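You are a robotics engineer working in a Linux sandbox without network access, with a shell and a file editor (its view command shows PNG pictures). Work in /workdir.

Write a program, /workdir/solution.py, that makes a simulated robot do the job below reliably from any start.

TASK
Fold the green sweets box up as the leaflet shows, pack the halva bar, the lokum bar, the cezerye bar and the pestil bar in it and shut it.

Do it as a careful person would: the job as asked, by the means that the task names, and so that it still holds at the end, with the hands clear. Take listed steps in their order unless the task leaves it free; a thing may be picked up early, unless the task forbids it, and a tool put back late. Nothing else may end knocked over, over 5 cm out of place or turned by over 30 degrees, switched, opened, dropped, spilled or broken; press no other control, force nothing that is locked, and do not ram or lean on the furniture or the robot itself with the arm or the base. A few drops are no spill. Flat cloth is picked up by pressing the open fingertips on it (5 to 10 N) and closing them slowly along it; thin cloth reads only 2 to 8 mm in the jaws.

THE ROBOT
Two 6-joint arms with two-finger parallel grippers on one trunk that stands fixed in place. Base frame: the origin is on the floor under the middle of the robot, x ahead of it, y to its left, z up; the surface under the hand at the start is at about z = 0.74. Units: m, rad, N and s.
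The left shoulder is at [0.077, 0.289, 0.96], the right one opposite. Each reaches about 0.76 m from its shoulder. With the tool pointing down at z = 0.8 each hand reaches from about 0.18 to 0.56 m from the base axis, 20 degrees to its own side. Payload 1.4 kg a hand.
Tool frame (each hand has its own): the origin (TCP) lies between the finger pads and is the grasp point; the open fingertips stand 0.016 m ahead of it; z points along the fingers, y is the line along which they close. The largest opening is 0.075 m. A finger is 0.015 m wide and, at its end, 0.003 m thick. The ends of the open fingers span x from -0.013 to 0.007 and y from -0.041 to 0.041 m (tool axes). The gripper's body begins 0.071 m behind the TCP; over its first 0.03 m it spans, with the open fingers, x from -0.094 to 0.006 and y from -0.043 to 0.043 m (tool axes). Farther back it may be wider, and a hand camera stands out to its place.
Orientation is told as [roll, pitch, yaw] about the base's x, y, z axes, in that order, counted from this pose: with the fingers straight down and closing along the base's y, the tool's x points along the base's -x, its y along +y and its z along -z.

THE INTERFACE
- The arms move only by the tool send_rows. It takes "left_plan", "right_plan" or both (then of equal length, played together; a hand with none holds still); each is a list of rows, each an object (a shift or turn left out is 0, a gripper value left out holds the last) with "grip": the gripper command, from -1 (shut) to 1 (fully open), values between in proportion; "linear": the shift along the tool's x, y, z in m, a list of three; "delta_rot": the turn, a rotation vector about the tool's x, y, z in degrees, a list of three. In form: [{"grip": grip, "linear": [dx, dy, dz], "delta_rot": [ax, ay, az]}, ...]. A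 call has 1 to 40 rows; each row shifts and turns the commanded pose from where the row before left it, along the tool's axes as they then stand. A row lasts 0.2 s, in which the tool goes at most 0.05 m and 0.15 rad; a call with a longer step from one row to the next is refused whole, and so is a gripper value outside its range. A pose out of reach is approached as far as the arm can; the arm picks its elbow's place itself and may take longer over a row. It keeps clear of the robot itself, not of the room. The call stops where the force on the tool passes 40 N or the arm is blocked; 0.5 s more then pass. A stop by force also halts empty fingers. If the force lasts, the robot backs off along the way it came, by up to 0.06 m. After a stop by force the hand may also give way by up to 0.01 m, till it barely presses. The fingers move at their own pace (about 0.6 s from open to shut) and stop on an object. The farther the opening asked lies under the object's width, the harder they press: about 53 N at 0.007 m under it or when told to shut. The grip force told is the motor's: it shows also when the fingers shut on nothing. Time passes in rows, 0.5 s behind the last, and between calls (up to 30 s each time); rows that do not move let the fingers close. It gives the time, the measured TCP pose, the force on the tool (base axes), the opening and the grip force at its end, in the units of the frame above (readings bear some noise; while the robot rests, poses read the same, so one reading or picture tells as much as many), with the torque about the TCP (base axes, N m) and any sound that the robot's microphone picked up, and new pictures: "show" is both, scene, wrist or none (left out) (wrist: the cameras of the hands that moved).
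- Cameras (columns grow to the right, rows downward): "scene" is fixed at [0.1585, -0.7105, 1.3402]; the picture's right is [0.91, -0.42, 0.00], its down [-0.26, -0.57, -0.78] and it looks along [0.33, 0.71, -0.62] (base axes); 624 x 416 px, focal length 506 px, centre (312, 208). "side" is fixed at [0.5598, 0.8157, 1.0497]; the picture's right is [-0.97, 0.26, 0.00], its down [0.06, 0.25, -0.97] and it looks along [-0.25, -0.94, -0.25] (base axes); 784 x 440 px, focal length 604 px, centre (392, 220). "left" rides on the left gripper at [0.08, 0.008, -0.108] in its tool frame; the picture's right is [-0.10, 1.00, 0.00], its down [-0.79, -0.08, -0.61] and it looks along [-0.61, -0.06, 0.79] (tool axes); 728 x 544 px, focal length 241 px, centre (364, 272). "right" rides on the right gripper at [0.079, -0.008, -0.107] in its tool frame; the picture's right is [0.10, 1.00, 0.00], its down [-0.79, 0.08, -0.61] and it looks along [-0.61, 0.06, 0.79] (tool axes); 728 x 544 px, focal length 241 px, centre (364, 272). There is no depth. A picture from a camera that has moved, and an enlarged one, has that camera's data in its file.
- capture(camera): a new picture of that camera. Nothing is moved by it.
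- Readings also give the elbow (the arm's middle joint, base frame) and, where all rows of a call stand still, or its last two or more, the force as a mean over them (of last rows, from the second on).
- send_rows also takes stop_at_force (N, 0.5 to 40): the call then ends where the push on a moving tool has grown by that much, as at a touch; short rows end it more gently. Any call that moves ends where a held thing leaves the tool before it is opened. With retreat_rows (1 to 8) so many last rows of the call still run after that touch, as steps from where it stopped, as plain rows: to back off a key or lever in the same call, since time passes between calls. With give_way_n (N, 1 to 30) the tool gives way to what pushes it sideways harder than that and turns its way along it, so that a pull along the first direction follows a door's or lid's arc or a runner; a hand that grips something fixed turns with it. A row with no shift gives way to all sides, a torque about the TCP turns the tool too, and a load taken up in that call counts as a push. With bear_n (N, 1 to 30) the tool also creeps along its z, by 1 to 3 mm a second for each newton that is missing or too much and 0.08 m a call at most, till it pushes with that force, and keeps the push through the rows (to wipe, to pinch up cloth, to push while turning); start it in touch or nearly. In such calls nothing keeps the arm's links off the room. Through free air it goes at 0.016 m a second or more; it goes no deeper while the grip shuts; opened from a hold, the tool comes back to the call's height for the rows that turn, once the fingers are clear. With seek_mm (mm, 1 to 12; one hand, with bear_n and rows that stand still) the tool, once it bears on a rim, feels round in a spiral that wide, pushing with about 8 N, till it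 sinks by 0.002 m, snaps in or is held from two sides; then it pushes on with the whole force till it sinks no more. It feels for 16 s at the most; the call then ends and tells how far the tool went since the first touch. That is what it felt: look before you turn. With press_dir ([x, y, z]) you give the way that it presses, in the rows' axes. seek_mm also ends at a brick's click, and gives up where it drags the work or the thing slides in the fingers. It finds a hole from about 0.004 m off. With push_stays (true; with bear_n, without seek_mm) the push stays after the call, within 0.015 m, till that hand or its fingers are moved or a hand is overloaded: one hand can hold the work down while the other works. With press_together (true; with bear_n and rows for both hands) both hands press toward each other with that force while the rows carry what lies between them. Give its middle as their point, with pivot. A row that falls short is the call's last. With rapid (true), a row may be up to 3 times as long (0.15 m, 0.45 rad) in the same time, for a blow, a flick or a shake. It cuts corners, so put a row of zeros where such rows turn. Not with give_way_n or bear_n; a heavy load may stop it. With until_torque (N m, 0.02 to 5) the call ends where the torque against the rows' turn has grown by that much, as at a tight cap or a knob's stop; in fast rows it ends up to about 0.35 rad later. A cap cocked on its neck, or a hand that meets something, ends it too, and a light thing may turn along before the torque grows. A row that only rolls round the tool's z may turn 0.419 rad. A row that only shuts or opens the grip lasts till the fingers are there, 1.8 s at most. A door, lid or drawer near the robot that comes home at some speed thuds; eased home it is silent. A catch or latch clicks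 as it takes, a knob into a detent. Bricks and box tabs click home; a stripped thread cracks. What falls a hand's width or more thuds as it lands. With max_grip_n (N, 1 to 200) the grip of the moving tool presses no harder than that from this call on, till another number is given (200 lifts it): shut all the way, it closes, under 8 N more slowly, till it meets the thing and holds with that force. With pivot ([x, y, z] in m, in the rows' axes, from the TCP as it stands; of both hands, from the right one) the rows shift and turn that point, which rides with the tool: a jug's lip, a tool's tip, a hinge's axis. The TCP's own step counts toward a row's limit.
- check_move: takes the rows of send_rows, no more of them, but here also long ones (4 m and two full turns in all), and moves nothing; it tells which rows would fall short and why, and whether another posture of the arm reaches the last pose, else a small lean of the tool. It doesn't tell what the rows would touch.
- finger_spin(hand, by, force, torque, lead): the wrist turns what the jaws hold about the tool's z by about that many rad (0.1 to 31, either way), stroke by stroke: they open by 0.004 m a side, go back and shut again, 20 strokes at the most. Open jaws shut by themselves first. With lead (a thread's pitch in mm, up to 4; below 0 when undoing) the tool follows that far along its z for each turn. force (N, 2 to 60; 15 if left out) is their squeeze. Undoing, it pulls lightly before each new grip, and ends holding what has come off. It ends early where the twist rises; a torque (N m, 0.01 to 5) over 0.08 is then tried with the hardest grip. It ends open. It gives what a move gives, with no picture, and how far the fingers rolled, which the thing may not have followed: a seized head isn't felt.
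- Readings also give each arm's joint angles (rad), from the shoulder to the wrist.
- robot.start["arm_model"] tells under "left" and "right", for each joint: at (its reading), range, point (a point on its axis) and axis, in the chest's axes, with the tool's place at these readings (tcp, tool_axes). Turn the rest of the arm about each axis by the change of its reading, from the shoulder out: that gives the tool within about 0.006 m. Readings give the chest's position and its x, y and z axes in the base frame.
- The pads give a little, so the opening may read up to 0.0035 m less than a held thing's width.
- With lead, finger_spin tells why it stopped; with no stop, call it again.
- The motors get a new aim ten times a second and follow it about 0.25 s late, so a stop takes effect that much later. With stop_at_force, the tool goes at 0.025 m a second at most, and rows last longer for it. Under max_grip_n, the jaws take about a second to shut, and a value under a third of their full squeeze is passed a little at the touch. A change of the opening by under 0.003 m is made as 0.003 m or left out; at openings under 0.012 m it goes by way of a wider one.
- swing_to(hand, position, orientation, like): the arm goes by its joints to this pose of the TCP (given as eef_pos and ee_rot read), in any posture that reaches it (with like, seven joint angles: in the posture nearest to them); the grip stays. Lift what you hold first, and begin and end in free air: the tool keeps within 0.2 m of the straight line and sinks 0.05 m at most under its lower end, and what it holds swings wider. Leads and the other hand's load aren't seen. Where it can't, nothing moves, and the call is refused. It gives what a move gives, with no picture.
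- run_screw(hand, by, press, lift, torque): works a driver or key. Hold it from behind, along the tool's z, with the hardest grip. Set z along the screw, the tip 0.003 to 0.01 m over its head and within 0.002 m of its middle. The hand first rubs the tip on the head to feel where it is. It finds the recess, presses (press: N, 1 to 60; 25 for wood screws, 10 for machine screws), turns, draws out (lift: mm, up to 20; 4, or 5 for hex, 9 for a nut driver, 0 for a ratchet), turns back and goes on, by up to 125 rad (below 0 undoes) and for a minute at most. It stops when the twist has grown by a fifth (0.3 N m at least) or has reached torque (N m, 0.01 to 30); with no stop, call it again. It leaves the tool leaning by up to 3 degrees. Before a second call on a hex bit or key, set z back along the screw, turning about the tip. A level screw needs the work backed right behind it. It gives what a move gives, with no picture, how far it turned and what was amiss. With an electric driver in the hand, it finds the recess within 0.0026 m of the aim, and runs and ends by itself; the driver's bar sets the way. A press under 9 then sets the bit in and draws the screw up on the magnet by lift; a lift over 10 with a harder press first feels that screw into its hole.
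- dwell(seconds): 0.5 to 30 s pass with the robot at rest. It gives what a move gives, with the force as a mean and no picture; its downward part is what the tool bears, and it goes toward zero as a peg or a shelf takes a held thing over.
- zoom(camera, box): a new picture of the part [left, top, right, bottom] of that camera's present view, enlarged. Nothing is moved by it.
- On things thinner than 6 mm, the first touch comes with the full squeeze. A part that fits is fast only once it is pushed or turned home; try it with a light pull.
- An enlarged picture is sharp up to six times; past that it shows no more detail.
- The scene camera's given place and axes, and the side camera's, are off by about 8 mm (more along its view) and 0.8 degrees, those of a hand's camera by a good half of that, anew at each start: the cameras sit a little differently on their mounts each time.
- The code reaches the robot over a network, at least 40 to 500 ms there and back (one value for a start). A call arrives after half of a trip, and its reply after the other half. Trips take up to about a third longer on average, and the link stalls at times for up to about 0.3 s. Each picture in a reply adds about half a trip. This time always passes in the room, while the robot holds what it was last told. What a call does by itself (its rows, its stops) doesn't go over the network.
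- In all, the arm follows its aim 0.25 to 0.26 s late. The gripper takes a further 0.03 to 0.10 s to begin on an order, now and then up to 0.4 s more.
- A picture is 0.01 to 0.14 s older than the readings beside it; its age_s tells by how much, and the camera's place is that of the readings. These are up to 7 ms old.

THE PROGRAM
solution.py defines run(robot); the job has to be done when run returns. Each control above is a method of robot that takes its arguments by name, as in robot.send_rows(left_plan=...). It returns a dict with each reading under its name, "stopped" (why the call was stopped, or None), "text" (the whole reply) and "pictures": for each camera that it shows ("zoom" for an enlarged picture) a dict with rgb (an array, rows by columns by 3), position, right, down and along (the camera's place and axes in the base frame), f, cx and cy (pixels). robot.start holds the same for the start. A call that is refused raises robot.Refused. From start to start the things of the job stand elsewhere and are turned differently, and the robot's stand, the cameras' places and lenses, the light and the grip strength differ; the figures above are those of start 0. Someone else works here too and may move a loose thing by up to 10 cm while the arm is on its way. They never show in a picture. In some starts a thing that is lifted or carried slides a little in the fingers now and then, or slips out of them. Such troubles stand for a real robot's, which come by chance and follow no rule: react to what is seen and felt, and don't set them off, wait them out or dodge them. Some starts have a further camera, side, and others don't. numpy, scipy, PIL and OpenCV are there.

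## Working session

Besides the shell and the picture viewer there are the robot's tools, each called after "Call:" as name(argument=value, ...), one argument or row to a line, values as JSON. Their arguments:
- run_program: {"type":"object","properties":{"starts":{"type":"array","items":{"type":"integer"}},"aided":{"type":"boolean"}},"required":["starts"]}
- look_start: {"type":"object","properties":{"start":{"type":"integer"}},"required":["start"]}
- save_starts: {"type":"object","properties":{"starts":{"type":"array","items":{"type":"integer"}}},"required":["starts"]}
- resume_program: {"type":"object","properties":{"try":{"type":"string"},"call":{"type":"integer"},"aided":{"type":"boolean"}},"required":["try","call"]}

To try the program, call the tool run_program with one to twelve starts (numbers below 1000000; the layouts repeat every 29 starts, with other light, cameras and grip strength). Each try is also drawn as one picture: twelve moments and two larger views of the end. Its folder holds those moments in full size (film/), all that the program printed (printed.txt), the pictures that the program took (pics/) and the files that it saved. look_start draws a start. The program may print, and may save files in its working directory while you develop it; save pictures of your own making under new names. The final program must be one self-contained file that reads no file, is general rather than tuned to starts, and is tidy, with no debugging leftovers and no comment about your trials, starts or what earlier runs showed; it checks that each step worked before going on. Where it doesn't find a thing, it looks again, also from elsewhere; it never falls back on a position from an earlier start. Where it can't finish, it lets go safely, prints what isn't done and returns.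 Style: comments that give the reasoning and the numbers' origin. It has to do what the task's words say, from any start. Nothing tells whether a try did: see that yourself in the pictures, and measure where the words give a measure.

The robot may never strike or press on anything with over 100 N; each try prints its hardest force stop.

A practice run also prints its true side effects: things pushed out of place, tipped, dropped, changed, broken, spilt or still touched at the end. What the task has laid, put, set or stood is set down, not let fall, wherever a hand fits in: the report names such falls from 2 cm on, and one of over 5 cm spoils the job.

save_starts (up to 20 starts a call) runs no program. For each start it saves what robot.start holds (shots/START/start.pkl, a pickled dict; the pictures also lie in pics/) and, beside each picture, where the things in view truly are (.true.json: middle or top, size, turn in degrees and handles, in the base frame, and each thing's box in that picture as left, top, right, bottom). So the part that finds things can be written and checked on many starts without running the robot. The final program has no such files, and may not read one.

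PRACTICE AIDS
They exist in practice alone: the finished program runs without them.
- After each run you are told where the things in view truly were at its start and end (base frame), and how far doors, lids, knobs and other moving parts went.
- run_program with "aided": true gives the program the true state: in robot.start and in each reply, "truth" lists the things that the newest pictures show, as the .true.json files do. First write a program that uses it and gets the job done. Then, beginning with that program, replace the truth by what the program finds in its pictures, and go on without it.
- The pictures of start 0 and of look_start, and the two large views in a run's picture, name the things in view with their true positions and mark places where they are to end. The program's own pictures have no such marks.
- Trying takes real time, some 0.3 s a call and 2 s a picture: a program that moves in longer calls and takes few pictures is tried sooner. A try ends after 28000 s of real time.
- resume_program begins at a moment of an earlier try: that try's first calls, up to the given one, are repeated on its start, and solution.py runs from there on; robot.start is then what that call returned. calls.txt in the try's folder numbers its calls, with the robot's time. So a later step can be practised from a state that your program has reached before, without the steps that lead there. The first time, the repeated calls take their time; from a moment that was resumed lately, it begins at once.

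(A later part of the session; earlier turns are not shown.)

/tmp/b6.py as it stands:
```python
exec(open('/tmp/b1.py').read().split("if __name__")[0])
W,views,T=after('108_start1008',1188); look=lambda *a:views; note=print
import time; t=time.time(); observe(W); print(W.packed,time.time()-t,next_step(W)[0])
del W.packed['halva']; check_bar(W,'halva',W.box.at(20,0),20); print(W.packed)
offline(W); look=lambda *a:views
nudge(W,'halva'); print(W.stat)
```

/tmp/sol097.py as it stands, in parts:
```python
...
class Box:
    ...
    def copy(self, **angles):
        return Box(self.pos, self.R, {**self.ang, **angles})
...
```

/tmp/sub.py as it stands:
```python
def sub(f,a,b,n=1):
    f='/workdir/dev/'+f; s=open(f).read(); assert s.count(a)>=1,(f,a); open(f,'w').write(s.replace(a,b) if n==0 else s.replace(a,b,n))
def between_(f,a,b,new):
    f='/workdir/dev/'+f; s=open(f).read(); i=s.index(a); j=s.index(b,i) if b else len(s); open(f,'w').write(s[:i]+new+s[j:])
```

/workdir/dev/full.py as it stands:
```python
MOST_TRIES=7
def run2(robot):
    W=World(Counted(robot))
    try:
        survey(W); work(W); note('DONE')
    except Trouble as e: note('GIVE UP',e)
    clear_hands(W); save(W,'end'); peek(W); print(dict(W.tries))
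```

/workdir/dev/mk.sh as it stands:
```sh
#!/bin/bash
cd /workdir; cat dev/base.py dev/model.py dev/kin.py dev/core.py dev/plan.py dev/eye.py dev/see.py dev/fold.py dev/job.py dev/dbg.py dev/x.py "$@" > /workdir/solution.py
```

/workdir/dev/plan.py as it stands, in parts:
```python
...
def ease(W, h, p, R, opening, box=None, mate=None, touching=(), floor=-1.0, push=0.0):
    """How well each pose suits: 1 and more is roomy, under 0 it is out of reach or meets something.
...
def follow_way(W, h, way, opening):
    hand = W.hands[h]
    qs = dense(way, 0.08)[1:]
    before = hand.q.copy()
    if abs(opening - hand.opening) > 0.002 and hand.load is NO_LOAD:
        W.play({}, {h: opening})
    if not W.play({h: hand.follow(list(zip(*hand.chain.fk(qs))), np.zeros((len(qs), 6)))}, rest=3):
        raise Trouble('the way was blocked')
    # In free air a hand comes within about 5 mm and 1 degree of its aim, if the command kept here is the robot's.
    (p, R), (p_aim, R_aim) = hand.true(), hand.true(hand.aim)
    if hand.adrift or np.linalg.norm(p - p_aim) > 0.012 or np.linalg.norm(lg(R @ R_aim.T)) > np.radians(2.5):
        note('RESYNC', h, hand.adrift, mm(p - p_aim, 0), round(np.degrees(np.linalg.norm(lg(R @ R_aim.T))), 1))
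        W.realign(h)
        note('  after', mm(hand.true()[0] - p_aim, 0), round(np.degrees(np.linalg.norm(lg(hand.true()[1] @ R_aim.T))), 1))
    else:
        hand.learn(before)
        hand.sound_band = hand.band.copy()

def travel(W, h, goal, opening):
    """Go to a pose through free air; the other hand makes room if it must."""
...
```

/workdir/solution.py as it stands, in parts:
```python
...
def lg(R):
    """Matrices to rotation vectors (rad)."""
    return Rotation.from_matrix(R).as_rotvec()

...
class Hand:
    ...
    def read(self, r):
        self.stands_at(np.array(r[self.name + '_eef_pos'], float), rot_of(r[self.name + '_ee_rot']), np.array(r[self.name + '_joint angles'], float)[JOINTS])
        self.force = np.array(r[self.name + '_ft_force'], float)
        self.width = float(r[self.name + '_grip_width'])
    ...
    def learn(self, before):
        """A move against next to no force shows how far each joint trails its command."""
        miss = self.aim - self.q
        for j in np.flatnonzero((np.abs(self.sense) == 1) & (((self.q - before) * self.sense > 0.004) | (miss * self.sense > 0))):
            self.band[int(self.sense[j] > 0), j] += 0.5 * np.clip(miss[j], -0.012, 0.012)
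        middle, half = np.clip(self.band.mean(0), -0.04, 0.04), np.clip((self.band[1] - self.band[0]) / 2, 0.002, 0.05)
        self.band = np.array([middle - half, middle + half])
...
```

Call:
resume_program(
  try="109_start1033",
  call=12,
)

```text
start 1033: the program ran to its end; ended at 128 s after 48 calls; force stops 0; side effects: none; picture: runs/111_start1033/film.png
truly, at the start (base frame, m): green sweets box middle [0.477, 0.039, 0.741], turned 6.0 degrees; halva bar middle [0.52, 0.463, 0.749], turned 97.0 degrees; green sweets box inside top [0.477, 0.04, 0.743], turned 6.0 degrees; lokum bar middle [0.456, 0.358, 0.749], turned -45.0 degrees; cezerye bar middle [0.442, -0.283, 0.749], turned -79.0 degrees; pestil bar middle [0.658, -0.283, 0.749], turned 36.0 degrees; green sweets box left lid wing middle [0.351, 0.203, 0.741], turned to 0.0 degrees (shut 90.0, open 0.0); green sweets box left back ear middle [0.349, 0.115, 0.741], turned to 0.0 degrees (shut 90.0, open 0.0); green sweets box lid middle [0.459, 0.211, 0.741], turned to -0.0 degrees (shut 90.0, open 0.0); green sweets box back wall middle [0.468, 0.127, 0.741], turned to -0.0 degrees (shut 90.0, open 0.0); green sweets box lid flap middle [0.451, 0.29, 0.741], turned to 0.0 degrees (shut 90.0, open 0.0); green sweets box left front ear middle [0.368, -0.065, 0.741], turned to -0.0 degrees (shut 90.0, open 0.0); green sweets box left side middle [0.358, 0.027, 0.741], turned to 0.0 degrees (shut 90.0, open 0.0); green sweets box right lid wing middle [0.567, 0.225, 0.741], turned to 0.0 degrees (shut 90.0, open 0.0); green sweets box inner wall middle [0.491, -0.101, 0.741], turned to 0.0 degrees (shut 90.0, open 0.0); green sweets box wall top middle [0.488, -0.076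, 0.741], turned to -0.0 degrees (shut 90.0, open 0.0)
truly, at the end (base frame, m): green sweets box middle [0.47, 0.043, 0.742], turned 11.0 degrees; halva bar middle [0.52, 0.463, 0.749], turned 97.0 degrees; green sweets box inside top [0.47, 0.044, 0.743], turned 11.0 degrees; lokum bar middle [0.455, 0.361, 0.749], turned -46.0 degrees; cezerye bar middle [0.442, -0.283, 0.749], turned -79.0 degrees; pestil bar middle [0.658, -0.283, 0.749], turned 36.0 degrees; green sweets box left lid wing middle [0.331, 0.195, 0.742], turned to -0.1 degrees (shut 90.0, open 0.0); green sweets box lid flap middle [0.423, 0.291, 0.742], turned to 0.1 degrees (shut 90.0, open 0.0); green sweets box lid middle [0.438, 0.213, 0.742], turned to 0.1 degrees (shut 90.0, open 0.0); green sweets box left back ear middle [0.337, 0.108, 0.742], turned to 0.0 degrees (shut 90.0, open 0.0); green sweets box back wall middle [0.454, 0.13, 0.742], turned to 0.0 degrees (shut 90.0, open 0.0); green sweets box left front ear middle [0.37, -0.07, 0.742], turned to 0.0 degrees (shut 90.0, open 0.0); green sweets box right lid wing middle [0.544, 0.236, 0.742], turned to 0.1 degrees (shut 90.0, open 0.0); green sweets box left side middle [0.353, 0.021, 0.742], turned to 0.0 degrees (shut 90.0, open 0.0); green sweets box inner wall middle [0.496, -0.096, 0.742], turned to -0.0 degrees (shut 90.0, open 0.0); green sweets box wall top middle [0.491, -0.071, 0.742], turned to -0.0 degrees (shut 90.0, open 0.0)
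truly, parts that move: green sweets box left lid wing turns from 90 (shut) to 0 (open) degrees: 0 at the start, -0.1 to 0 on the way, -0.1 at the end; green sweets box left back ear turns from 90 (shut) to 0 (open) degrees: 0 at the start, 0 to 0 on the way, 0 at the end; green sweets box lid turns from 90 (shut) to 0 (open) degrees: -0 at the start, -0 to 0.1 on the way, 0.1 at the end; green sweets box back wall turns from 90 (shut) to 0 (open) degrees: -0 at the start, -0 to -0 on the way, 0 at the end; green sweets box lid flap turns from 90 (shut) to 0 (open) degrees: 0 at the start, 0 to 0.1 on the way, 0.1 at the end; green sweets box left front ear turns from 90 (shut) to 0 (open) degrees: -0 at the start, -0 to -0 on the way, 0 at the end; green sweets box left side turns from 90 (shut) to 0 (open) degrees: 0 at the start, 0 to 0 on the way, 0 at the end; green sweets box right lid wing turns from 90 (shut) to 0 (open) degrees: 0 at the start, 0 to 0.1 on the way, 0.1 at the end
```

```bash
cd /workdir; cat runs/111_start1033/log.txt | cut -c1-260
```

```text
look 16 r 99/117 [482.0, 44.0, 742.0] 6 
spoilt lag [-20.0, 12.0, -4.0] 6.5 R force [-3.3 -3.  17.1] [484.9, 38.2, 741.5] t 31.1 False False False 75.0
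RESYNC left False [-6.0, -0.0, -3.0] 4.4
  after [-3.0, -0.0, -7.0] 1.0
way lag [-3.0, -1.0, -8.0] 1.0 R force [-3.1 -3.3 18.6] [484.9, 38.3, 741.5] t 40.2 False False False 30.3
RESYNC left True [-0.0, 1.0, -1.0] 0.4
  after [-0.0, 0.0, -1.0] 0.3
near 0.15 lag [-0.0, 0.0, -1.0] 0.3 R force [-3.1 -4.1 18.6] [484.9, 38.4, 741.4] t 46.2 False False False 30.3
RESYNC left True [-3.0, 1.0, -0.0] 0.6
  after [-1.0, 0.0, -0.0] 0.2
near 0.37 lag [-1.0, 1.0, -0.0] 0.2 R force [-2.8 -3.1 17.6] [484.9, 38.5, 741.4] t 54.0 False False False 30.3
RESYNC left True [2.0, -2.0, 2.0] 0.7
  after [-1.0, 1.0, -1.0] 0.3
near 0.12 lag [-1.0, 1.0, -1.0] 0.3 R force [-2.2 -3.4 18.5] [484.7, 38.7, 741.4] t 62.1 False False False 30.3
RESYNC left True [3.0, 2.0, 4.0] 0.7
  after [2.0, 2.0, 2.0] 0.6
near 0.27 lag [3.0, 2.0, 2.0] 0.6 R force [-2.7 -2.7 18.6] [484.8, 38.7, 741.3] t 70.9 False False False 30.2
RESYNC left True [1.0, -2.0, 4.0] 0.6
  after [-1.0, -0.0, 1.0] 0.3
near 0.14 lag [-1.0, -0.0, 1.0] 0.3 R force [-2.5 -3.3 18.5] [485.0, 39.0, 741.7] t 76.6 False False False 30.3
SHORT [", approached as far as the arm can: row 24 (row 24: the arm would meet the robot's body; short by 0.005 m and 0.017 rad)"]
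RESYNC left True [3.0, 2.0, -4.0] 2.0
STOP swing stopped (left hand): the arm was blocked (hand on the robot's body); the commanded pose is now the measured one
  after [2.0, 1.0, -4.0] 1.5
near 0.17 lag [0.0, -0.0, 0.0] 0.0 R force [0.7 0.1 0.8] [482.7, 44.1, 745.7] t 86.0 True True False 30.3
RESYNC left True [2.0, -3.0, 0.0] 0.2
  after [-1.0, 1.0, -2.0] 0.5
near 0.23 lag [-2.0, 1.0, -2.0] 0.5 R force [ 0.2 -1.2  0.9] [482.8, 44.2, 746.0] t 96.6 False True False 30.3
RESYNC left True [-2.0, 0.0, -1.0] 0.2
  after [3.0, -3.0, 2.0] 0.6
near 0.15 lag [3.0, -3.0, 2.0] 0.6 R force [ 0.  -0.1  0.2] [483.0, 44.1, 746.2] t 102.4 False True False 30.3
RESYNC left True [-2.0, 1.0, -2.0] 1.3
  after [0.0, 0.0, -0.0] 0.0
near 0.20 lag [0.0, 0.0, -0.0] 0.1 R force [0.  0.7 0.9] [483.0, 44.1, 746.2] t 110.4 False True False 30.3
stopped in row 1 (left hand): the force on the tool changed by as much as was asked; the commanded pose now lies on the row's line, as far along as the tool got
stop lag [2.0, -1.0, 3.0] 0.8 R force [-0.5 -0.1  0.6] [483.1, 44.1, 746.2] t 111.7 False True False 30.3
halted lag [2.0, -1.0, 0.0] 0.5 R force [-0.6 -1.3  1.2] [483.7, 45.1, 746.4] t 112.9 True True True 30.3
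RESYNC left True [-1.0, 2.0, -1.0] 1.3
  after [0.0, 0.0, -1.0] 0.4
RESYNC right True [0.0, -0.0, 4.0] 0.6
  after [-1.0, -0.0, -4.0] 1.0
end lag [1.0, -0.0, 0.0] 0.3 R force [0.1 0.6 3.5] [302.6, -298.8, 911.1] t 127.4 False False False 30.3
```

```bash
cd /workdir && cat > /tmp/p11.py <<'EOF'
exec(open('/tmp/sub.py').read())
sub('plan.py','''    if hand.adrift or np.linalg.norm(p - p_aim) > 0.012 or np.linalg.norm(lg(R @ R_aim.T)) > np.radians(2.5):
''','''    astray = np.linalg.norm(p - p_aim) > 0.012 or np.linalg.norm(lg(R @ R_aim.T)) > np.radians(3)
    if astray or hand.adrift and ease(W, h, p_aim[None], R_aim[None], opening)[0] > 0.5:
''')
sub('plan.py','''        hand.learn(before)
        hand.sound_band = hand.band.copy()
''','''        hand.learn(before)
        if not hand.adrift:
            hand.sound_band = hand.band.copy()
''')
EOF
python3 /tmp/p11.py; sed -n 124,146p dev/plan.py; python3 dev/build.py; cp solution.py final_c.py; dev/mk.sh dev/full.py; timeout 300 python3 /tmp/b6.py 2>&1 | tail -2
```

```text
    return None

def follow_way(W, h, way, opening):
    hand = W.hands[h]
    qs = dense(way, 0.08)[1:]
    before = hand.q.copy()
    if abs(opening - hand.opening) > 0.002 and hand.load is NO_LOAD:
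        W.play({}, {h: opening})
    if not W.play({h: hand.follow(list(zip(*hand.chain.fk(qs))), np.zeros((len(qs), 6)))}, rest=3):
        raise Trouble('the way was blocked')
    # In free air a hand comes within about 5 mm and 1 degree of its aim, if the command kept here is the robot's.
    (p, R), (p_aim, R_aim) = hand.true(), hand.true(hand.aim)
    astray = np.linalg.norm(p - p_aim) > 0.012 or np.linalg.norm(lg(R @ R_aim.T)) > np.radians(3)
    if astray or hand.adrift and ease(W, h, p_aim[None], R_aim[None], opening)[0] > 0.5:
        note('RESYNC', h, hand.adrift, mm(p - p_aim, 0), round(np.degrees(np.linalg.norm(lg(R @ R_aim.T))), 1))
        W.realign(h)
        note('  after', mm(hand.true()[0] - p_aim, 0), round(np.degrees(np.linalg.norm(lg(hand.true()[1] @ R_aim.T))), 1))
    else:
        hand.learn(before)
        if not hand.adrift:
            hand.sound_band = hand.band.copy()

def travel(W, h, goal, opening):
unused: ['_', '__init__', 'run']
2712 lines
  now [424.0, 124.0] 176 front 89 top 90 inner 89 back 46 lid 20 flap 71 side+ 90 fear+ 90 bear+ 89 wing+ 89 side- 90 fear- 90 bear- 90 wing- 95 l-14 c-4 p-18 h-18
{'calls': 10, 'rows': 56, 'looks': 0, 'arm': np.float64(0.13168546689437904), 'trunk': np.float64(0.10030718211613708)}
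```

Call:
run_program(
  starts=[1043,1044,1045,1046,1047,1048,1049,1050,1051,1052,1053,1054],
  aided=true,
)

```text
start 1043: the program ran to its end; ended at 3178 s after 1819 calls; force stops 1, the hardest at 213 N; side effects: none; picture: runs/112_start1043/film.png
truly, at the start (base frame, m): green sweets box middle [0.499, 0.122, 0.741], turned 3.0 degrees; halva bar middle [0.384, 0.4, 0.749], turned -131.0 degrees; green sweets box inside top [0.499, 0.124, 0.743], turned 3.0 degrees; lokum bar middle [0.67, 0.287, 0.749], turned 0.0 degrees; cezerye bar middle [0.38, -0.232, 0.749], turned 107.0 degrees; pestil bar middle [0.538, -0.199, 0.749], turned -16.0 degrees; green sweets box left front ear middle [0.385, 0.025, 0.741], turned to -0.0 degrees (shut 90.0, open 0.0); green sweets box left back ear middle [0.376, 0.205, 0.741], turned to 0.0 degrees (shut 90.0, open 0.0); green sweets box left side middle [0.38, 0.116, 0.741], turned to 0.0 degrees (shut 90.0, open 0.0); green sweets box inner wall middle [0.506, -0.018, 0.741], turned to 0.0 degrees (shut 90.0, open 0.0); green sweets box left lid wing middle [0.382, 0.293, 0.741], turned to 0.0 degrees (shut 90.0, open 0.0); green sweets box wall top middle [0.505, 0.007, 0.741], turned to -0.0 degrees (shut 90.0, open 0.0); green sweets box front wall middle [0.504, 0.033, 0.741], turned to -0.0 degrees (shut 90.0, open 0.0); green sweets box back wall middle [0.495, 0.211, 0.741], turned to -0.0 degrees (shut 90.0, open 0.0); green sweets box lid middle [0.491, 0.295, 0.741], turned to -0.0 degrees (shut 90.0, open 0.0); green sweets box lid flap middle [0.487, 0.374, 0.741], turned to 0.0 degrees (shut 90.0, open 0.0)
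truly, at the end (base frame, m): green sweets box middle [0.493, -0.06, 0.741], turned -42.0 degrees; halva bar middle [0.49, -0.039, 0.752], turned 47.0 degrees; green sweets box inside top [0.495, -0.059, 0.743], turned -42.0 degrees; lokum bar middle [0.455, -0.038, 0.759], turned -130.0 degrees; cezerye bar middle [0.517, -0.057, 0.752], turned -133.0 degrees; pestil bar middle [0.496, -0.033, 0.771], turned 47.0 degrees; green sweets box wall top middle [0.451, -0.107, 0.787], turned to 89.7 degrees (shut 90.0, open 0.0); green sweets box front wall middle [0.449, -0.11, 0.764], turned to 89.3 degrees (shut 90.0, open 0.0); green sweets box inner wall middle [0.453, -0.104, 0.764], turned to 89.4 degrees (shut 90.0, open 0.0); green sweets box right front ear middle [0.502, -0.153, 0.764], turned to 89.6 degrees (shut 90.0, open 0.0); green sweets box left front ear middle [0.4, -0.061, 0.764], turned to 89.6 degrees (shut 90.0, open 0.0); green sweets box left lid wing middle [0.52, 0.109, 0.814], turned to 85.0 degrees (shut 90.0, open 0.0); green sweets box left side middle [0.422, 0.005, 0.764], turned to 89.3 degrees (shut 90.0, open 0.0); green sweets box right side middle [0.565, -0.125, 0.764], turned to 89.3 degrees (shut 90.0, open 0.0); green sweets box left back ear middle [0.482, 0.034, 0.764], turned to 92.6 degrees (shut 90.0, open 0.0); green sweets box lid flap middle [0.618, 0.078, 0.858], turned to 79.4 degrees (shut 90.0, open 0.0)
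truly, parts that move: green sweets box left front ear turns from 90 (shut) to 0 (open) degrees: -0 at the start, -19.1 to 157.9 on the way, 89.6 at the end; green sweets box left back ear turns from 90 (shut) to 0 (open) degrees: 0 at the start, -19.1 to 160.9 on the way, 92.6 at the end; green sweets box left side turns from 90 (shut) to 0 (open) degrees: 0 at the start, 0 to 141.1 on the way, 89.3 at the end; green sweets box inner wall turns from 90 (shut) to 0 (open) degrees: 0 at the start, 0 to 126.5 on the way, 89.4 at the end; green sweets box left lid wing turns from 90 (shut) to 0 (open) degrees: 0 at the start, 0 to 156.2 on the way, 85 at the end; green sweets box wall top turns from 90 (shut) to 0 (open) degrees: -0 at the start, -0 to 91 on the way, 89.7 at the end; green sweets box front wall turns from 90 (shut) to 0 (open) degrees: -0 at the start, -0.1 to 90.7 on the way, 89.3 at the end; green sweets box back wall turns from 90 (shut) to 0 (open) degrees: -0 at the start, -0.5 to 90.7 on the way, 19.3 at the end
{'side- edge': 1, 'side-': 2, 'side+ edge': 2, 'side+': 1, 'fear+': 2, 'fear-': 1, 'bear+': 1, 'bear-': 2, 'side+ upright': 1, 'side- upright': 1, 'inner edge': 1, 'front': 1, 'roll': 1, 'flap edge': 2, 'flap': 2, 'wing+ edge': 1, 'wing+': 2, 'wing- edge': 3, 'wing-': 3, 'halva': 1, 'lokum': 1, 'cezerye': 2, 'pestil': 2, 'lift': 1, 'raise': 4, 'pestil back': 5, 'shut': 2, 'flap again': 1}

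start 1044: the program ran to its end; ended at 1939 s after 1300 calls; force stops 1, the hardest at 40 N; side effects: none; picture: runs/112_start1044/film.png
truly, at the start (base frame, m): green sweets box middle [0.334, -0.073, 0.741], turned 21.0 degrees; halva bar middle [0.301, 0.329, 0.749], turned 162.0 degrees; green sweets box inside top [0.333, -0.072, 0.743], turned 21.0 degrees; lokum bar middle [0.517, 0.267, 0.749], turned -113.0 degrees; cezerye bar middle [0.25, -0.306, 0.749], turned 104.0 degrees; pestil bar middle [0.412, -0.285, 0.749], turned 25.0 degrees; green sweets box lid middle [0.272, 0.089, 0.741], turned to -0.0 degrees (shut 90.0, open 0.0); green sweets box lid flap middle [0.244, 0.163, 0.741], turned to 0.0 degrees (shut 90.0, open 0.0); green sweets box back wall middle [0.302, 0.01, 0.741], turned to -0.0 degrees (shut 90.0, open 0.0); green sweets box front wall middle [0.365, -0.157, 0.741], turned to -0.0 degrees (shut 90.0, open 0.0); green sweets box left front ear middle [0.255, -0.201, 0.741], turned to -0.0 degrees (shut 90.0, open 0.0); green sweets box left lid wing middle [0.17, 0.053, 0.741], turned to 0.0 degrees (shut 90.0, open 0.0); green sweets box left side middle [0.222, -0.116, 0.741], turned to 0.0 degrees (shut 90.0, open 0.0); green sweets box wall top middle [0.374, -0.181, 0.741], turned to -0.0 degrees (shut 90.0, open 0.0); green sweets box right lid wing middle [0.373, 0.13, 0.741], turned to 0.0 degrees (shut 90.0, open 0.0); green sweets box inner wall middle [0.383, -0.205, 0.741], turned to 0.0 degrees (shut 90.0, open 0.0)
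truly, at the end (base frame, m): green sweets box inside top [0.303, -0.062, 0.743], turned -15.0 degrees; lokum bar middle [0.325, -0.065, 0.752], turned 75.0 degrees; green sweets box wall top middle [0.286, -0.125, 0.787], turned to 90.0 degrees (shut 90.0, open 0.0); green sweets box front wall middle [0.285, -0.128, 0.764], turned to 89.3 degrees (shut 90.0, open 0.0); green sweets box inner wall middle [0.287, -0.121, 0.764], turned to 89.1 degrees (shut 90.0, open 0.0); green sweets box lid flap middle [0.288, -0.117, 0.762], turned to 83.9 degrees (shut 90.0, open 0.0); green sweets box lid middle [0.304, -0.057, 0.783], turned to 95.6 degrees (shut 90.0, open 0.0); green sweets box right side middle [0.396, -0.089, 0.764], turned to 89.8 degrees (shut 90.0, open 0.0); green sweets box right lid wing middle [0.393, -0.083, 0.766], turned to 89.9 degrees (shut 90.0, open 0.0); green sweets box left side middle [0.209, -0.038, 0.764], turned to 89.8 degrees (shut 90.0, open 0.0); green sweets box left lid wing middle [0.216, -0.035, 0.766], turned to 91.9 degrees (shut 90.0, open 0.0); green sweets box left back ear middle [0.251, 0.016, 0.764], turned to 89.4 degrees (shut 90.0, open 0.0); green sweets box back wall middle [0.32, 0.002, 0.764], turned to 87.4 degrees (shut 90.0, open 0.0); leaflet middle [0.689, -0.125, 0.873], turned -83.0 degrees
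truly, parts that move: green sweets box lid turns from 90 (shut) to 0 (open) degrees: -0 at the start, -0.5 to 95.7 on the way, 95.6 at the end; green sweets box lid flap turns from 90 (shut) to 0 (open) degrees: 0 at the start, 0 to 125.1 on the way, 83.9 at the end; green sweets box back wall turns from 90 (shut) to 0 (open) degrees: -0 at the start, -0.5 to 90.6 on the way, 87.4 at the end; green sweets box front wall turns from 90 (shut) to 0 (open) degrees: -0 at the start, -0.1 to 90.7 on the way, 89.3 at the end; green sweets box left front ear turns from 90 (shut) to 0 (open) degrees: -0 at the start, -26.8 to 155.8 on the way, 89.6 at the end; green sweets box left lid wing turns from 90 (shut) to 0 (open) degrees: 0 at the start, 0 to 162 on the way, 91.9 at the end; green sweets box left side turns from 90 (shut) to 0 (open) degrees: 0 at the start, 0 to 143.1 on the way, 89.8 at the end; green sweets box wall top turns from 90 (shut) to 0 (open) degrees: -0 at the start, -0 to 92.5 on the way, 90 at the end
{'side+ edge': 1, 'side+': 1, 'side- edge': 1, 'side-': 2, 'fear+': 1, 'fear-': 1, 'bear+': 1, 'bear-': 1, 'side+ upright': 1, 'inner edge': 2, 'front': 1, 'roll': 1, 'flap edge': 1, 'flap': 1, 'wing+ edge': 1, 'wing+': 1, 'wing- edge': 1, 'wing-': 3, 'halva': 1, 'lokum': 1, 'cezerye': 1, 'pestil': 1, 'lift': 1, 'raise': 1, 'shut': 1, 'press': 1}

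start 1045: the program ran to its end; ended at 2212 s after 1272 calls; force stops 0; side effects: none; picture: runs/112_start1045/film.png
truly, at the start (base frame, m): green sweets box middle [0.416, 0.061, 0.741], turned 19.0 degrees; halva bar middle [0.291, 0.396, 0.749], turned 41.0 degrees; green sweets box inside top [0.416, 0.062, 0.743], turned 19.0 degrees; lokum bar middle [0.604, 0.426, 0.749], turned -43.0 degrees; cezerye bar middle [0.277, -0.187, 0.749], turned -6.0 degrees; pestil bar middle [0.441, -0.275, 0.749], turned -46.0 degrees; green sweets box lid middle [0.361, 0.225, 0.741], turned to -0.0 degrees (shut 90.0, open 0.0); green sweets box left front ear middle [0.332, -0.064, 0.741], turned to -0.0 degrees (shut 90.0, open 0.0); green sweets box left side middle [0.303, 0.023, 0.741], turned to 0.0 degrees (shut 90.0, open 0.0); green sweets box left lid wing middle [0.257, 0.193, 0.741], turned to 0.0 degrees (shut 90.0, open 0.0); green sweets box lid flap middle [0.336, 0.3, 0.741], turned to 0.0 degrees (shut 90.0, open 0.0); green sweets box back wall middle [0.388, 0.145, 0.741], turned to -0.0 degrees (shut 90.0, open 0.0); green sweets box left back ear middle [0.275, 0.107, 0.741], turned to 0.0 degrees (shut 90.0, open 0.0); green sweets box right lid wing middle [0.463, 0.262, 0.741], turned to 0.0 degrees (shut 90.0, open 0.0); green sweets box front wall middle [0.445, -0.024, 0.741], turned to -0.0 degrees (shut 90.0, open 0.0); green sweets box right back ear middle [0.501, 0.183, 0.741], turned to 0.0 degrees (shut 90.0, open 0.0)
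truly, at the end (base frame, m): green sweets box middle [0.394, 0.032, 0.741], turned -11.0 degrees; green sweets box inside top [0.394, 0.034, 0.743], turned -11.0 degrees; cezerye bar middle [0.376, 0.041, 0.752], turned 79.0 degrees; green sweets box back wall middle [0.407, 0.099, 0.764], turned to 87.0 degrees (shut 90.0, open 0.0); green sweets box left lid wing middle [0.304, 0.053, 0.772], turned to 89.9 degrees (shut 90.0, open 0.0); green sweets box left side middle [0.299, 0.05, 0.764], turned to 89.6 degrees (shut 90.0, open 0.0); green sweets box lid middle [0.395, 0.039, 0.789], turned to 90.7 degrees (shut 90.0, open 0.0); green sweets box wall top middle [0.382, -0.03, 0.787], turned to 90.1 degrees (shut 90.0, open 0.0); green sweets box front wall middle [0.381, -0.034, 0.764], turned to 89.3 degrees (shut 90.0, open 0.0); green sweets box left front ear middle [0.315, -0.017, 0.764], turned to 89.6 degrees (shut 90.0, open 0.0); green sweets box right back ear middle [0.476, 0.081, 0.764], turned to 89.3 degrees (shut 90.0, open 0.0); green sweets box lid flap middle [0.383, -0.022, 0.773], turned to 88.4 degrees (shut 90.0, open 0.0); green sweets box inner wall middle [0.382, -0.027, 0.764], turned to 89.0 degrees (shut 90.0, open 0.0); green sweets box right front ear middle [0.449, -0.043, 0.764], turned to 89.6 degrees (shut 90.0, open 0.0); green sweets box right side middle [0.489, 0.014, 0.764], turned to 89.6 degrees (shut 90.0, open 0.0)
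truly, parts that move: green sweets box lid turns from 90 (shut) to 0 (open) degrees: -0 at the start, -0.1 to 94.8 on the way, 90.7 at the end; green sweets box left front ear turns from 90 (shut) to 0 (open) degrees: -0 at the start, -24 to 162.7 on the way, 89.6 at the end; green sweets box left side turns from 90 (shut) to 0 (open) degrees: 0 at the start, 0 to 143.1 on the way, 89.6 at the end; green sweets box left lid wing turns from 90 (shut) to 0 (open) degrees: 0 at the start, 0 to 159.7 on the way, 89.9 at the end; green sweets box lid flap turns from 90 (shut) to 0 (open) degrees: 0 at the start, 0 to 137.9 on the way, 88.4 at the end; green sweets box back wall turns from 90 (shut) to 0 (open) degrees: -0 at the start, -0.1 to 90.6 on the way, 87 at the end; green sweets box left back ear turns from 90 (shut) to 0 (open) degrees: 0 at the start, -24 to 159.5 on the way, 89.3 at the end; green sweets box right lid wing turns from 90 (shut) to 0 (open) degrees: 0 at the start, 0 to 162.5 on the way, 92.4 at the end
{'side- edge': 1, 'side-': 3, 'side+ edge': 2, 'side+': 1, 'fear+': 1, 'fear-': 1, 'bear+': 1, 'bear-': 1, 'side+ upright': 1, 'side- upright': 1, 'inner edge': 1, 'front': 1, 'roll': 1, 'flap edge': 2, 'flap': 2, 'wing+ edge': 2, 'wing+': 2, 'wing- edge': 1, 'wing-': 3, 'halva': 1, 'lokum': 1, 'cezerye': 2, 'pestil': 1, 'lift': 1, 'raise': 1, 'shut': 1}

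start 1046: the program ran to its end; ended at 2140 s after 1454 calls; force stops 0; side effects: none; picture: runs/112_start1046/film.png
truly, at the start (base frame, m): green sweets box middle [0.333, -0.114, 0.741], turned -28.0 degrees; halva bar middle [0.206, 0.254, 0.749], turned 67.0 degrees; green sweets box inside top [0.333, -0.112, 0.743], turned -28.0 degrees; lokum bar middle [0.515, 0.259, 0.749], turned 33.0 degrees; cezerye bar middle [0.504, -0.294, 0.749], turned -96.0 degrees; pestil bar middle [0.396, -0.453, 0.749], turned -65.0 degrees; green sweets box left back ear middle [0.269, 0.02, 0.741], turned to 0.0 degrees (shut 90.0, open 0.0); green sweets box left lid wing middle [0.319, 0.093, 0.741], turned to 0.0 degrees (shut 90.0, open 0.0); green sweets box left side middle [0.228, -0.058, 0.741], turned to 0.0 degrees (shut 90.0, open 0.0); green sweets box back wall middle [0.375, -0.035, 0.741], turned to -0.0 degrees (shut 90.0, open 0.0); green sweets box lid middle [0.414, 0.039, 0.741], turned to -0.0 degrees (shut 90.0, open 0.0); green sweets box front wall middle [0.291, -0.193, 0.741], turned to -0.0 degrees (shut 90.0, open 0.0); green sweets box wall top middle [0.279, -0.215, 0.741], turned to -0.0 degrees (shut 90.0, open 0.0); green sweets box inner wall middle [0.267, -0.238, 0.741], turned to 0.0 degrees (shut 90.0, open 0.0); green sweets box left front ear middle [0.184, -0.139, 0.741], turned to -0.0 degrees (shut 90.0, open 0.0); green sweets box lid flap middle [0.452, 0.109, 0.741], turned to 0.0 degrees (shut 90.0, open 0.0)
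truly, at the end (base frame, m): green sweets box middle [0.343, -0.018, 0.741], turned -29.0 degrees; green sweets box inside top [0.344, -0.016, 0.743], turned -29.0 degrees; cezerye bar middle [0.329, -0.004, 0.752], turned -119.0 degrees; green sweets box right front ear middle [0.372, -0.106, 0.764], turned to 89.6 degrees (shut 90.0, open 0.0); green sweets box wall top middle [0.312, -0.073, 0.786], turned to 92.1 degrees (shut 90.0, open 0.0); green sweets box front wall middle [0.311, -0.076, 0.764], turned to 89.4 degrees (shut 90.0, open 0.0); green sweets box inner wall middle [0.314, -0.07, 0.764], turned to 87.0 degrees (shut 90.0, open 0.0); green sweets box lid flap middle [0.316, -0.066, 0.768], turned to 86.5 degrees (shut 90.0, open 0.0); green sweets box back wall middle [0.377, 0.041, 0.764], turned to 87.2 degrees (shut 90.0, open 0.0); green sweets box left lid wing middle [0.265, 0.031, 0.77], turned to 89.8 degrees (shut 90.0, open 0.0); green sweets box left side middle [0.259, 0.03, 0.764], turned to 89.6 degrees (shut 90.0, open 0.0); green sweets box right side middle [0.428, -0.065, 0.764], turned to 89.6 degrees (shut 90.0, open 0.0); green sweets box right lid wing middle [0.425, -0.058, 0.77], turned to 93.0 degrees (shut 90.0, open 0.0); green sweets box lid middle [0.347, -0.011, 0.786], turned to 93.0 degrees (shut 90.0, open 0.0); green sweets box right back ear middle [0.437, 0.003, 0.764], turned to 89.4 degrees (shut 90.0, open 0.0)
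truly, parts that move: green sweets box left back ear turns from 90 (shut) to 0 (open) degrees: 0 at the start, -22.9 to 153.3 on the way, 89.4 at the end; green sweets box left lid wing turns from 90 (shut) to 0 (open) degrees: 0 at the start, 0 to 171.1 on the way, 89.8 at the end; green sweets box left side turns from 90 (shut) to 0 (open) degrees: 0 at the start, 0 to 141.4 on the way, 89.6 at the end; green sweets box back wall turns from 90 (shut) to 0 (open) degrees: -0 at the start, -0.5 to 90.6 on the way, 87.2 at the end; green sweets box lid turns from 90 (shut) to 0 (open) degrees: -0 at the start, -0.1 to 93.8 on the way, 93 at the end; green sweets box front wall turns from 90 (shut) to 0 (open) degrees: -0 at the start, -0.7 to 90.7 on the way, 89.4 at the end; green sweets box wall top turns from 90 (shut) to 0 (open) degrees: -0 at the start, -0 to 97.9 on the way, 92.1 at the end; green sweets box inner wall turns from 90 (shut) to 0 (open) degrees: 0 at the start, 0 to 114.2 on the way, 87 at the end
{'side+ edge': 1, 'side+': 1, 'side- edge': 1, 'side-': 2, 'fear+': 1, 'fear-': 1, 'bear+': 1, 'bear-': 2, 'side+ upright': 1, 'side- upright': 1, 'inner edge': 1, 'front': 2, 'roll': 2, 'flap edge': 2, 'flap': 1, 'wing+ edge': 1, 'wing+': 2, 'wing- edge': 1, 'wing-': 4, 'halva': 2, 'lokum': 2, 'cezerye': 1, 'pestil': 1, 'lift': 1, 'raise': 1, 'shut': 1}

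start 1047: the program ran to its end; ended at 2200 s after 1212 calls; force stops 1, the hardest at 40 N; side effects: none; picture: runs/112_start1047/film.png
truly, at the start (base frame, m): green sweets box middle [0.29, 0.01, 0.741], turned 22.0 degrees; halva bar middle [0.227, 0.35, 0.749], turned 7.0 degrees; green sweets box inside top [0.289, 0.011, 0.743], turned 22.0 degrees; lokum bar middle [0.401, 0.345, 0.749], turned 165.0 degrees; cezerye bar middle [0.194, -0.262, 0.749], turned 146.0 degrees; pestil bar middle [0.43, -0.252, 0.749], turned -24.0 degrees; green sweets box right lid wing middle [0.324, 0.214, 0.741], turned to 0.0 degrees (shut 90.0, open 0.0); green sweets box wall top middle [0.334, -0.097, 0.741], turned to -0.0 degrees (shut 90.0, open 0.0); green sweets box inner wall middle [0.343, -0.12, 0.741], turned to -0.0 degrees (shut 90.0, open 0.0); green sweets box front wall middle [0.324, -0.073, 0.741], turned to -0.0 degrees (shut 90.0, open 0.0); green sweets box right back ear middle [0.366, 0.137, 0.741], turned to 0.0 degrees (shut 90.0, open 0.0); green sweets box left front ear middle [0.214, -0.12, 0.741], turned to -0.0 degrees (shut 90.0, open 0.0); green sweets box lid middle [0.224, 0.17, 0.741], turned to -0.0 degrees (shut 90.0, open 0.0); green sweets box back wall middle [0.256, 0.093, 0.741], turned to -0.0 degrees (shut 90.0, open 0.0); green sweets box lid flap middle [0.194, 0.244, 0.741], turned to 0.0 degrees (shut 90.0, open 0.0); green sweets box right front ear middle [0.435, -0.03, 0.741], turned to -0.0 degrees (shut 90.0, open 0.0)
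truly, at the end (base frame, m): green sweets box middle [0.352, 0.013, 0.741], turned -23.0 degrees; green sweets box inside top [0.352, 0.015, 0.743], turned -23.0 degrees; pestil bar middle [0.298, 0.047, 0.752], turned 68.0 degrees; green sweets box left back ear middle [0.311, 0.1, 0.764], turned to 89.3 degrees (shut 90.0, open 0.0); green sweets box back wall middle [0.378, 0.076, 0.764], turned to 87.1 degrees (shut 90.0, open 0.0); green sweets box left lid wing middle [0.268, 0.053, 0.771], turned to 89.7 degrees (shut 90.0, open 0.0); green sweets box left side middle [0.263, 0.051, 0.764], turned to 89.5 degrees (shut 90.0, open 0.0); green sweets box wall top middle [0.327, -0.045, 0.787], turned to 89.2 degrees (shut 90.0, open 0.0); green sweets box right front ear middle [0.39, -0.071, 0.764], turned to 89.6 degrees (shut 90.0, open 0.0); green sweets box front wall middle [0.326, -0.048, 0.764], turned to 89.3 degrees (shut 90.0, open 0.0); green sweets box inner wall middle [0.329, -0.042, 0.765], turned to 89.8 degrees (shut 90.0, open 0.0); green sweets box lid flap middle [0.33, -0.037, 0.771], turned to 87.6 degrees (shut 90.0, open 0.0); green sweets box lid middle [0.355, 0.02, 0.788], turned to 91.7 degrees (shut 90.0, open 0.0); green sweets box right lid wing middle [0.438, -0.018, 0.771], turned to 90.5 degrees (shut 90.0, open 0.0); green sweets box right side middle [0.441, -0.024, 0.764], turned to 89.5 degrees (shut 90.0, open 0.0)
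truly, parts that move: green sweets box right lid wing turns from 90 (shut) to 0 (open) degrees: 0 at the start, 0 to 158.1 on the way, 90.5 at the end; green sweets box wall top turns from 90 (shut) to 0 (open) degrees: -0 at the start, -0 to 91.4 on the way, 89.2 at the end; green sweets box inner wall turns from 90 (shut) to 0 (open) degrees: -0 at the start, -0 to 126.9 on the way, 89.8 at the end; green sweets box front wall turns from 90 (shut) to 0 (open) degrees: -0 at the start, -0.1 to 90.7 on the way, 89.3 at the end; green sweets box right back ear turns from 90 (shut) to 0 (open) degrees: 0 at the start, -29.5 to 156.3 on the way, 89.3 at the end; green sweets box left front ear turns from 90 (shut) to 0 (open) degrees: -0 at the start, -14.4 to 157.5 on the way, 90.1 at the end; green sweets box lid turns from 90 (shut) to 0 (open) degrees: -0 at the start, -1.2 to 92.5 on the way, 91.7 at the end; green sweets box back wall turns from 90 (shut) to 0 (open) degrees: -0 at the start, -0.5 to 90.6 on the way, 87.1 at the end
{'side+ edge': 1, 'side+': 1, 'side- edge': 1, 'side-': 2, 'fear+': 1, 'fear-': 1, 'bear+': 1, 'bear-': 1, 'side+ upright': 1, 'side- upright': 1, 'inner edge': 1, 'front': 1, 'roll': 1, 'flap edge': 1, 'flap': 1, 'wing+ edge': 1, 'wing+': 1, 'wing- edge': 1, 'wing-': 1, 'halva': 4, 'lokum': 1, 'cezerye': 2, 'pestil': 1, 'lift': 1, 'raise': 1, 'shut': 1}

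start 1048: the program ran to its end; ended at 1987 s after 1306 calls; force stops 0; side effects: none; picture: runs/112_start1048/film.png
truly, at the start (base frame, m): green sweets box middle [0.32, 0.022, 0.741], turned 20.0 degrees; halva bar middle [0.332, 0.346, 0.749], turned -179.0 degrees; green sweets box inside top [0.319, 0.024, 0.743], turned 20.0 degrees; lokum bar middle [0.516, 0.29, 0.749], turned 154.0 degrees; cezerye bar middle [0.223, -0.355, 0.749], turned -102.0 degrees; pestil bar middle [0.42, -0.276, 0.749], turned 19.0 degrees; green sweets box inner wall middle [0.368, -0.109, 0.741], turned to 0.0 degrees (shut 90.0, open 0.0); green sweets box wall top middle [0.36, -0.086, 0.741], turned to -0.0 degrees (shut 90.0, open 0.0); green sweets box back wall middle [0.289, 0.106, 0.741], turned to -0.0 degrees (shut 90.0, open 0.0); green sweets box front wall middle [0.351, -0.061, 0.741], turned to -0.0 degrees (shut 90.0, open 0.0); green sweets box lid middle [0.259, 0.185, 0.741], turned to -0.0 degrees (shut 90.0, open 0.0); green sweets box left front ear middle [0.24, -0.105, 0.741], turned to -0.0 degrees (shut 90.0, open 0.0); green sweets box right back ear middle [0.4, 0.147, 0.741], turned to 0.0 degrees (shut 90.0, open 0.0); green sweets box right lid wing middle [0.36, 0.225, 0.741], turned to 0.0 degrees (shut 90.0, open 0.0); green sweets box left back ear middle [0.177, 0.064, 0.741], turned to 0.0 degrees (shut 90.0, open 0.0); green sweets box left lid wing middle [0.156, 0.15, 0.741], turned to 0.0 degrees (shut 90.0, open 0.0)
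truly, at the end (base frame, m): green sweets box inside top [0.306, -0.108, 0.743], turned -40.0 degrees; pestil bar middle [0.263, -0.064, 0.752], turned 49.0 degrees; green sweets box right front ear middle [0.315, -0.202, 0.764], turned to 89.6 degrees (shut 90.0, open 0.0); green sweets box wall top middle [0.264, -0.158, 0.787], turned to 89.8 degrees (shut 90.0, open 0.0); green sweets box front wall middle [0.261, -0.16, 0.764], turned to 89.3 degrees (shut 90.0, open 0.0); green sweets box right side middle [0.378, -0.172, 0.764], turned to 89.7 degrees (shut 90.0, open 0.0); green sweets box inner wall middle [0.266, -0.155, 0.764], turned to 89.3 degrees (shut 90.0, open 0.0); green sweets box lid flap middle [0.269, -0.152, 0.764], turned to 85.1 degrees (shut 90.0, open 0.0); green sweets box lid middle [0.309, -0.104, 0.785], turned to 94.5 degrees (shut 90.0, open 0.0); green sweets box back wall middle [0.349, -0.058, 0.764], turned to 87.3 degrees (shut 90.0, open 0.0); green sweets box left lid wing middle [0.238, -0.046, 0.768], turned to 90.6 degrees (shut 90.0, open 0.0); green sweets box left side middle [0.231, -0.047, 0.764], turned to 89.7 degrees (shut 90.0, open 0.0); green sweets box left back ear middle [0.292, -0.015, 0.764], turned to 89.4 degrees (shut 90.0, open 0.0); leaflet middle [0.642, -0.002, 0.873], turned -78.0 degrees
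truly, parts that move: green sweets box inner wall turns from 90 (shut) to 0 (open) degrees: 0 at the start, 0 to 121.7 on the way, 89.3 at the end; green sweets box wall top turns from 90 (shut) to 0 (open) degrees: -0 at the start, -0 to 91.8 on the way, 89.8 at the end; green sweets box back wall turns from 90 (shut) to 0 (open) degrees: -0 at the start, -0.4 to 90.6 on the way, 87.3 at the end; green sweets box front wall turns from 90 (shut) to 0 (open) degrees: -0 at the start, -0.1 to 90.8 on the way, 89.3 at the end; green sweets box lid turns from 90 (shut) to 0 (open) degrees: -0 at the start, -0.8 to 94.5 on the way, 94.5 at the end; green sweets box left front ear turns from 90 (shut) to 0 (open) degrees: -0 at the start, -18.2 to 154.5 on the way, 89.6 at the end; green sweets box right back ear turns from 90 (shut) to 0 (open) degrees: 0 at the start, -35.9 to 160.8 on the way, 91.6 at the end; green sweets box right lid wing turns from 90 (shut) to 0 (open) degrees: 0 at the start, 0 to 162.1 on the way, 88.3 at the end
{'side+ edge': 1, 'side+': 1, 'side- edge': 1, 'side-': 3, 'fear+': 1, 'fear-': 1, 'bear+': 1, 'bear-': 1, 'side+ upright': 1, 'side- upright': 1, 'inner edge': 1, 'front': 1, 'roll': 1, 'flap edge': 2, 'flap': 2, 'wing+ edge': 1, 'wing+': 1, 'wing- edge': 2, 'wing-': 3, 'halva': 1, 'lokum': 1, 'cezerye': 1, 'pestil': 1, 'lift': 1, 'raise': 1, 'shut': 1}

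start 1049: the program ran to its end; ended at 2313 s after 1277 calls; force stops 0; side effects: none; picture: runs/112_start1049/film.png
truly, at the start (base frame, m): green sweets box middle [0.353, -0.021, 0.741], turned -15.0 degrees; halva bar middle [0.312, 0.33, 0.749], turned -23.0 degrees; green sweets box inside top [0.354, -0.019, 0.743], turned -15.0 degrees; lokum bar middle [0.47, 0.328, 0.749], turned 60.0 degrees; cezerye bar middle [0.215, -0.354, 0.749], turned 161.0 degrees; pestil bar middle [0.436, -0.33, 0.749], turned -132.0 degrees; green sweets box front wall middle [0.331, -0.107, 0.741], turned to -0.0 degrees (shut 90.0, open 0.0); green sweets box wall top middle [0.324, -0.132, 0.741], turned to -0.0 degrees (shut 90.0, open 0.0); green sweets box inner wall middle [0.317, -0.156, 0.741], turned to 0.0 degrees (shut 90.0, open 0.0); green sweets box left front ear middle [0.215, -0.079, 0.741], turned to -0.0 degrees (shut 90.0, open 0.0); green sweets box left back ear middle [0.261, 0.095, 0.741], turned to 0.0 degrees (shut 90.0, open 0.0); green sweets box left lid wing middle [0.293, 0.177, 0.741], turned to 0.0 degrees (shut 90.0, open 0.0); green sweets box back wall middle [0.376, 0.066, 0.741], turned to -0.0 degrees (shut 90.0, open 0.0); green sweets box lid middle [0.397, 0.147, 0.741], turned to -0.0 degrees (shut 90.0, open 0.0); green sweets box right front ear middle [0.445, -0.14, 0.741], turned to -0.0 degrees (shut 90.0, open 0.0); green sweets box left side middle [0.238, 0.01, 0.741], turned to 0.0 degrees (shut 90.0, open 0.0)
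truly, at the end (base frame, m): green sweets box middle [0.377, 0.063, 0.741], turned -13.0 degrees; green sweets box inside top [0.378, 0.064, 0.743], turned -13.0 degrees; green sweets box back wall middle [0.393, 0.128, 0.764], turned to 89.4 degrees (shut 90.0, open 0.0); green sweets box left lid wing middle [0.289, 0.087, 0.766], turned to 90.2 degrees (shut 90.0, open 0.0); green sweets box left side middle [0.283, 0.085, 0.764], turned to 89.5 degrees (shut 90.0, open 0.0); green sweets box lid middle [0.379, 0.068, 0.783], turned to 93.6 degrees (shut 90.0, open 0.0); green sweets box right back ear middle [0.461, 0.108, 0.764], turned to 89.5 degrees (shut 90.0, open 0.0); green sweets box wall top middle [0.363, 0.001, 0.787], turned to 90.4 degrees (shut 90.0, open 0.0); green sweets box front wall middle [0.362, -0.002, 0.764], turned to 89.3 degrees (shut 90.0, open 0.0); green sweets box inner wall middle [0.364, 0.005, 0.764], turned to 88.7 degrees (shut 90.0, open 0.0); green sweets box lid flap middle [0.365, 0.008, 0.762], turned to 86.4 degrees (shut 90.0, open 0.0); green sweets box right front ear middle [0.429, -0.015, 0.764], turned to 89.6 degrees (shut 90.0, open 0.0); green sweets box right lid wing middle [0.467, 0.045, 0.766], turned to 93.1 degrees (shut 90.0, open 0.0); green sweets box right side middle [0.472, 0.041, 0.764], turned to 89.5 degrees (shut 90.0, open 0.0)
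truly, parts that move: green sweets box front wall turns from 90 (shut) to 0 (open) degrees: -0 at the start, -0.1 to 90.7 on the way, 89.3 at the end; green sweets box wall top turns from 90 (shut) to 0 (open) degrees: -0 at the start, -0 to 92.7 on the way, 90.4 at the end; green sweets box inner wall turns from 90 (shut) to 0 (open) degrees: 0 at the start, -0.1 to 126.6 on the way, 88.7 at the end; green sweets box left front ear turns from 90 (shut) to 0 (open) degrees: -0 at the start, -18.7 to 155.9 on the way, 89.6 at the end; green sweets box left back ear turns from 90 (shut) to 0 (open) degrees: 0 at the start, -18.8 to 164 on the way, 89.5 at the end; green sweets box left lid wing turns from 90 (shut) to 0 (open) degrees: 0 at the start, 0 to 165.2 on the way, 90.2 at the end; green sweets box back wall turns from 90 (shut) to 0 (open) degrees: -0 at the start, -0.3 to 90.7 on the way, 89.4 at the end; green sweets box lid turns from 90 (shut) to 0 (open) degrees: -0 at the start, -1.3 to 93.6 on the way, 93.6 at the end
{'side+ edge': 1, 'side+': 2, 'side- edge': 1, 'side-': 3, 'fear+': 1, 'fear-': 1, 'bear+': 1, 'bear-': 1, 'side+ upright': 1, 'side- upright': 1, 'inner edge': 1, 'front': 1, 'curl': 1, 'roll': 1, 'flap edge': 1, 'flap': 1, 'wing+ edge': 1, 'wing+': 1, 'wing- edge': 1, 'wing-': 2, 'halva': 1, 'lokum': 1, 'cezerye': 2, 'pestil': 2, 'lift': 1, 'raise': 1, 'shut': 1}

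start 1050: the program ran to its end; ended at 2267 s after 1346 calls; force stops 0; side effects: none; picture: runs/112_start1050/film.png
truly, at the start (base frame, m): green sweets box middle [0.464, -0.066, 0.741], turned -7.0 degrees; halva bar middle [0.325, 0.258, 0.749], turned 101.0 degrees; green sweets box inside top [0.465, -0.064, 0.743], turned -7.0 degrees; lokum bar middle [0.646, 0.208, 0.749], turned 42.0 degrees; cezerye bar middle [0.475, -0.354, 0.749], turned 151.0 degrees; pestil bar middle [0.342, -0.355, 0.749], turned -141.0 degrees; green sweets box left front ear middle [0.336, -0.143, 0.741], turned to -0.0 degrees (shut 90.0, open 0.0); green sweets box wall top middle [0.451, -0.18, 0.741], turned to -0.0 degrees (shut 90.0, open 0.0); green sweets box inner wall middle [0.448, -0.205, 0.741], turned to 0.0 degrees (shut 90.0, open 0.0); green sweets box front wall middle [0.454, -0.155, 0.741], turned to -0.0 degrees (shut 90.0, open 0.0); green sweets box left side middle [0.346, -0.052, 0.741], turned to 0.0 degrees (shut 90.0, open 0.0); green sweets box left back ear middle [0.357, 0.036, 0.741], turned to 0.0 degrees (shut 90.0, open 0.0); green sweets box left lid wing middle [0.377, 0.122, 0.741], turned to 0.0 degrees (shut 90.0, open 0.0); green sweets box right front ear middle [0.572, -0.171, 0.741], turned to -0.0 degrees (shut 90.0, open 0.0); green sweets box back wall middle [0.475, 0.023, 0.741], turned to -0.0 degrees (shut 90.0, open 0.0); green sweets box right side middle [0.583, -0.08, 0.741], turned to 0.0 degrees (shut 90.0, open 0.0)
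truly, at the end (base frame, m): green sweets box middle [0.452, -0.074, 0.741], turned 32.0 degrees; green sweets box inside top [0.451, -0.072, 0.743], turned 32.0 degrees; green sweets box left front ear middle [0.428, -0.163, 0.764], turned to 89.6 degrees (shut 90.0, open 0.0); green sweets box left side middle [0.37, -0.124, 0.764], turned to 90.0 degrees (shut 90.0, open 0.0); green sweets box left lid wing middle [0.371, -0.118, 0.766], turned to 89.6 degrees (shut 90.0, open 0.0); green sweets box wall top middle [0.485, -0.128, 0.787], turned to 89.3 degrees (shut 90.0, open 0.0); green sweets box left back ear middle [0.358, -0.057, 0.764], turned to 89.4 degrees (shut 90.0, open 0.0); green sweets box front wall middle [0.487, -0.13, 0.764], turned to 89.3 degrees (shut 90.0, open 0.0); green sweets box inner wall middle [0.483, -0.124, 0.764], turned to 89.8 degrees (shut 90.0, open 0.0); green sweets box lid flap middle [0.481, -0.12, 0.762], turned to 83.9 degrees (shut 90.0, open 0.0); green sweets box lid middle [0.448, -0.068, 0.783], turned to 95.7 degrees (shut 90.0, open 0.0); green sweets box back wall middle [0.416, -0.016, 0.764], turned to 87.4 degrees (shut 90.0, open 0.0); green sweets box right front ear middle [0.543, -0.092, 0.764], turned to 89.6 degrees (shut 90.0, open 0.0); green sweets box right side middle [0.534, -0.023, 0.764], turned to 89.7 degrees (shut 90.0, open 0.0)
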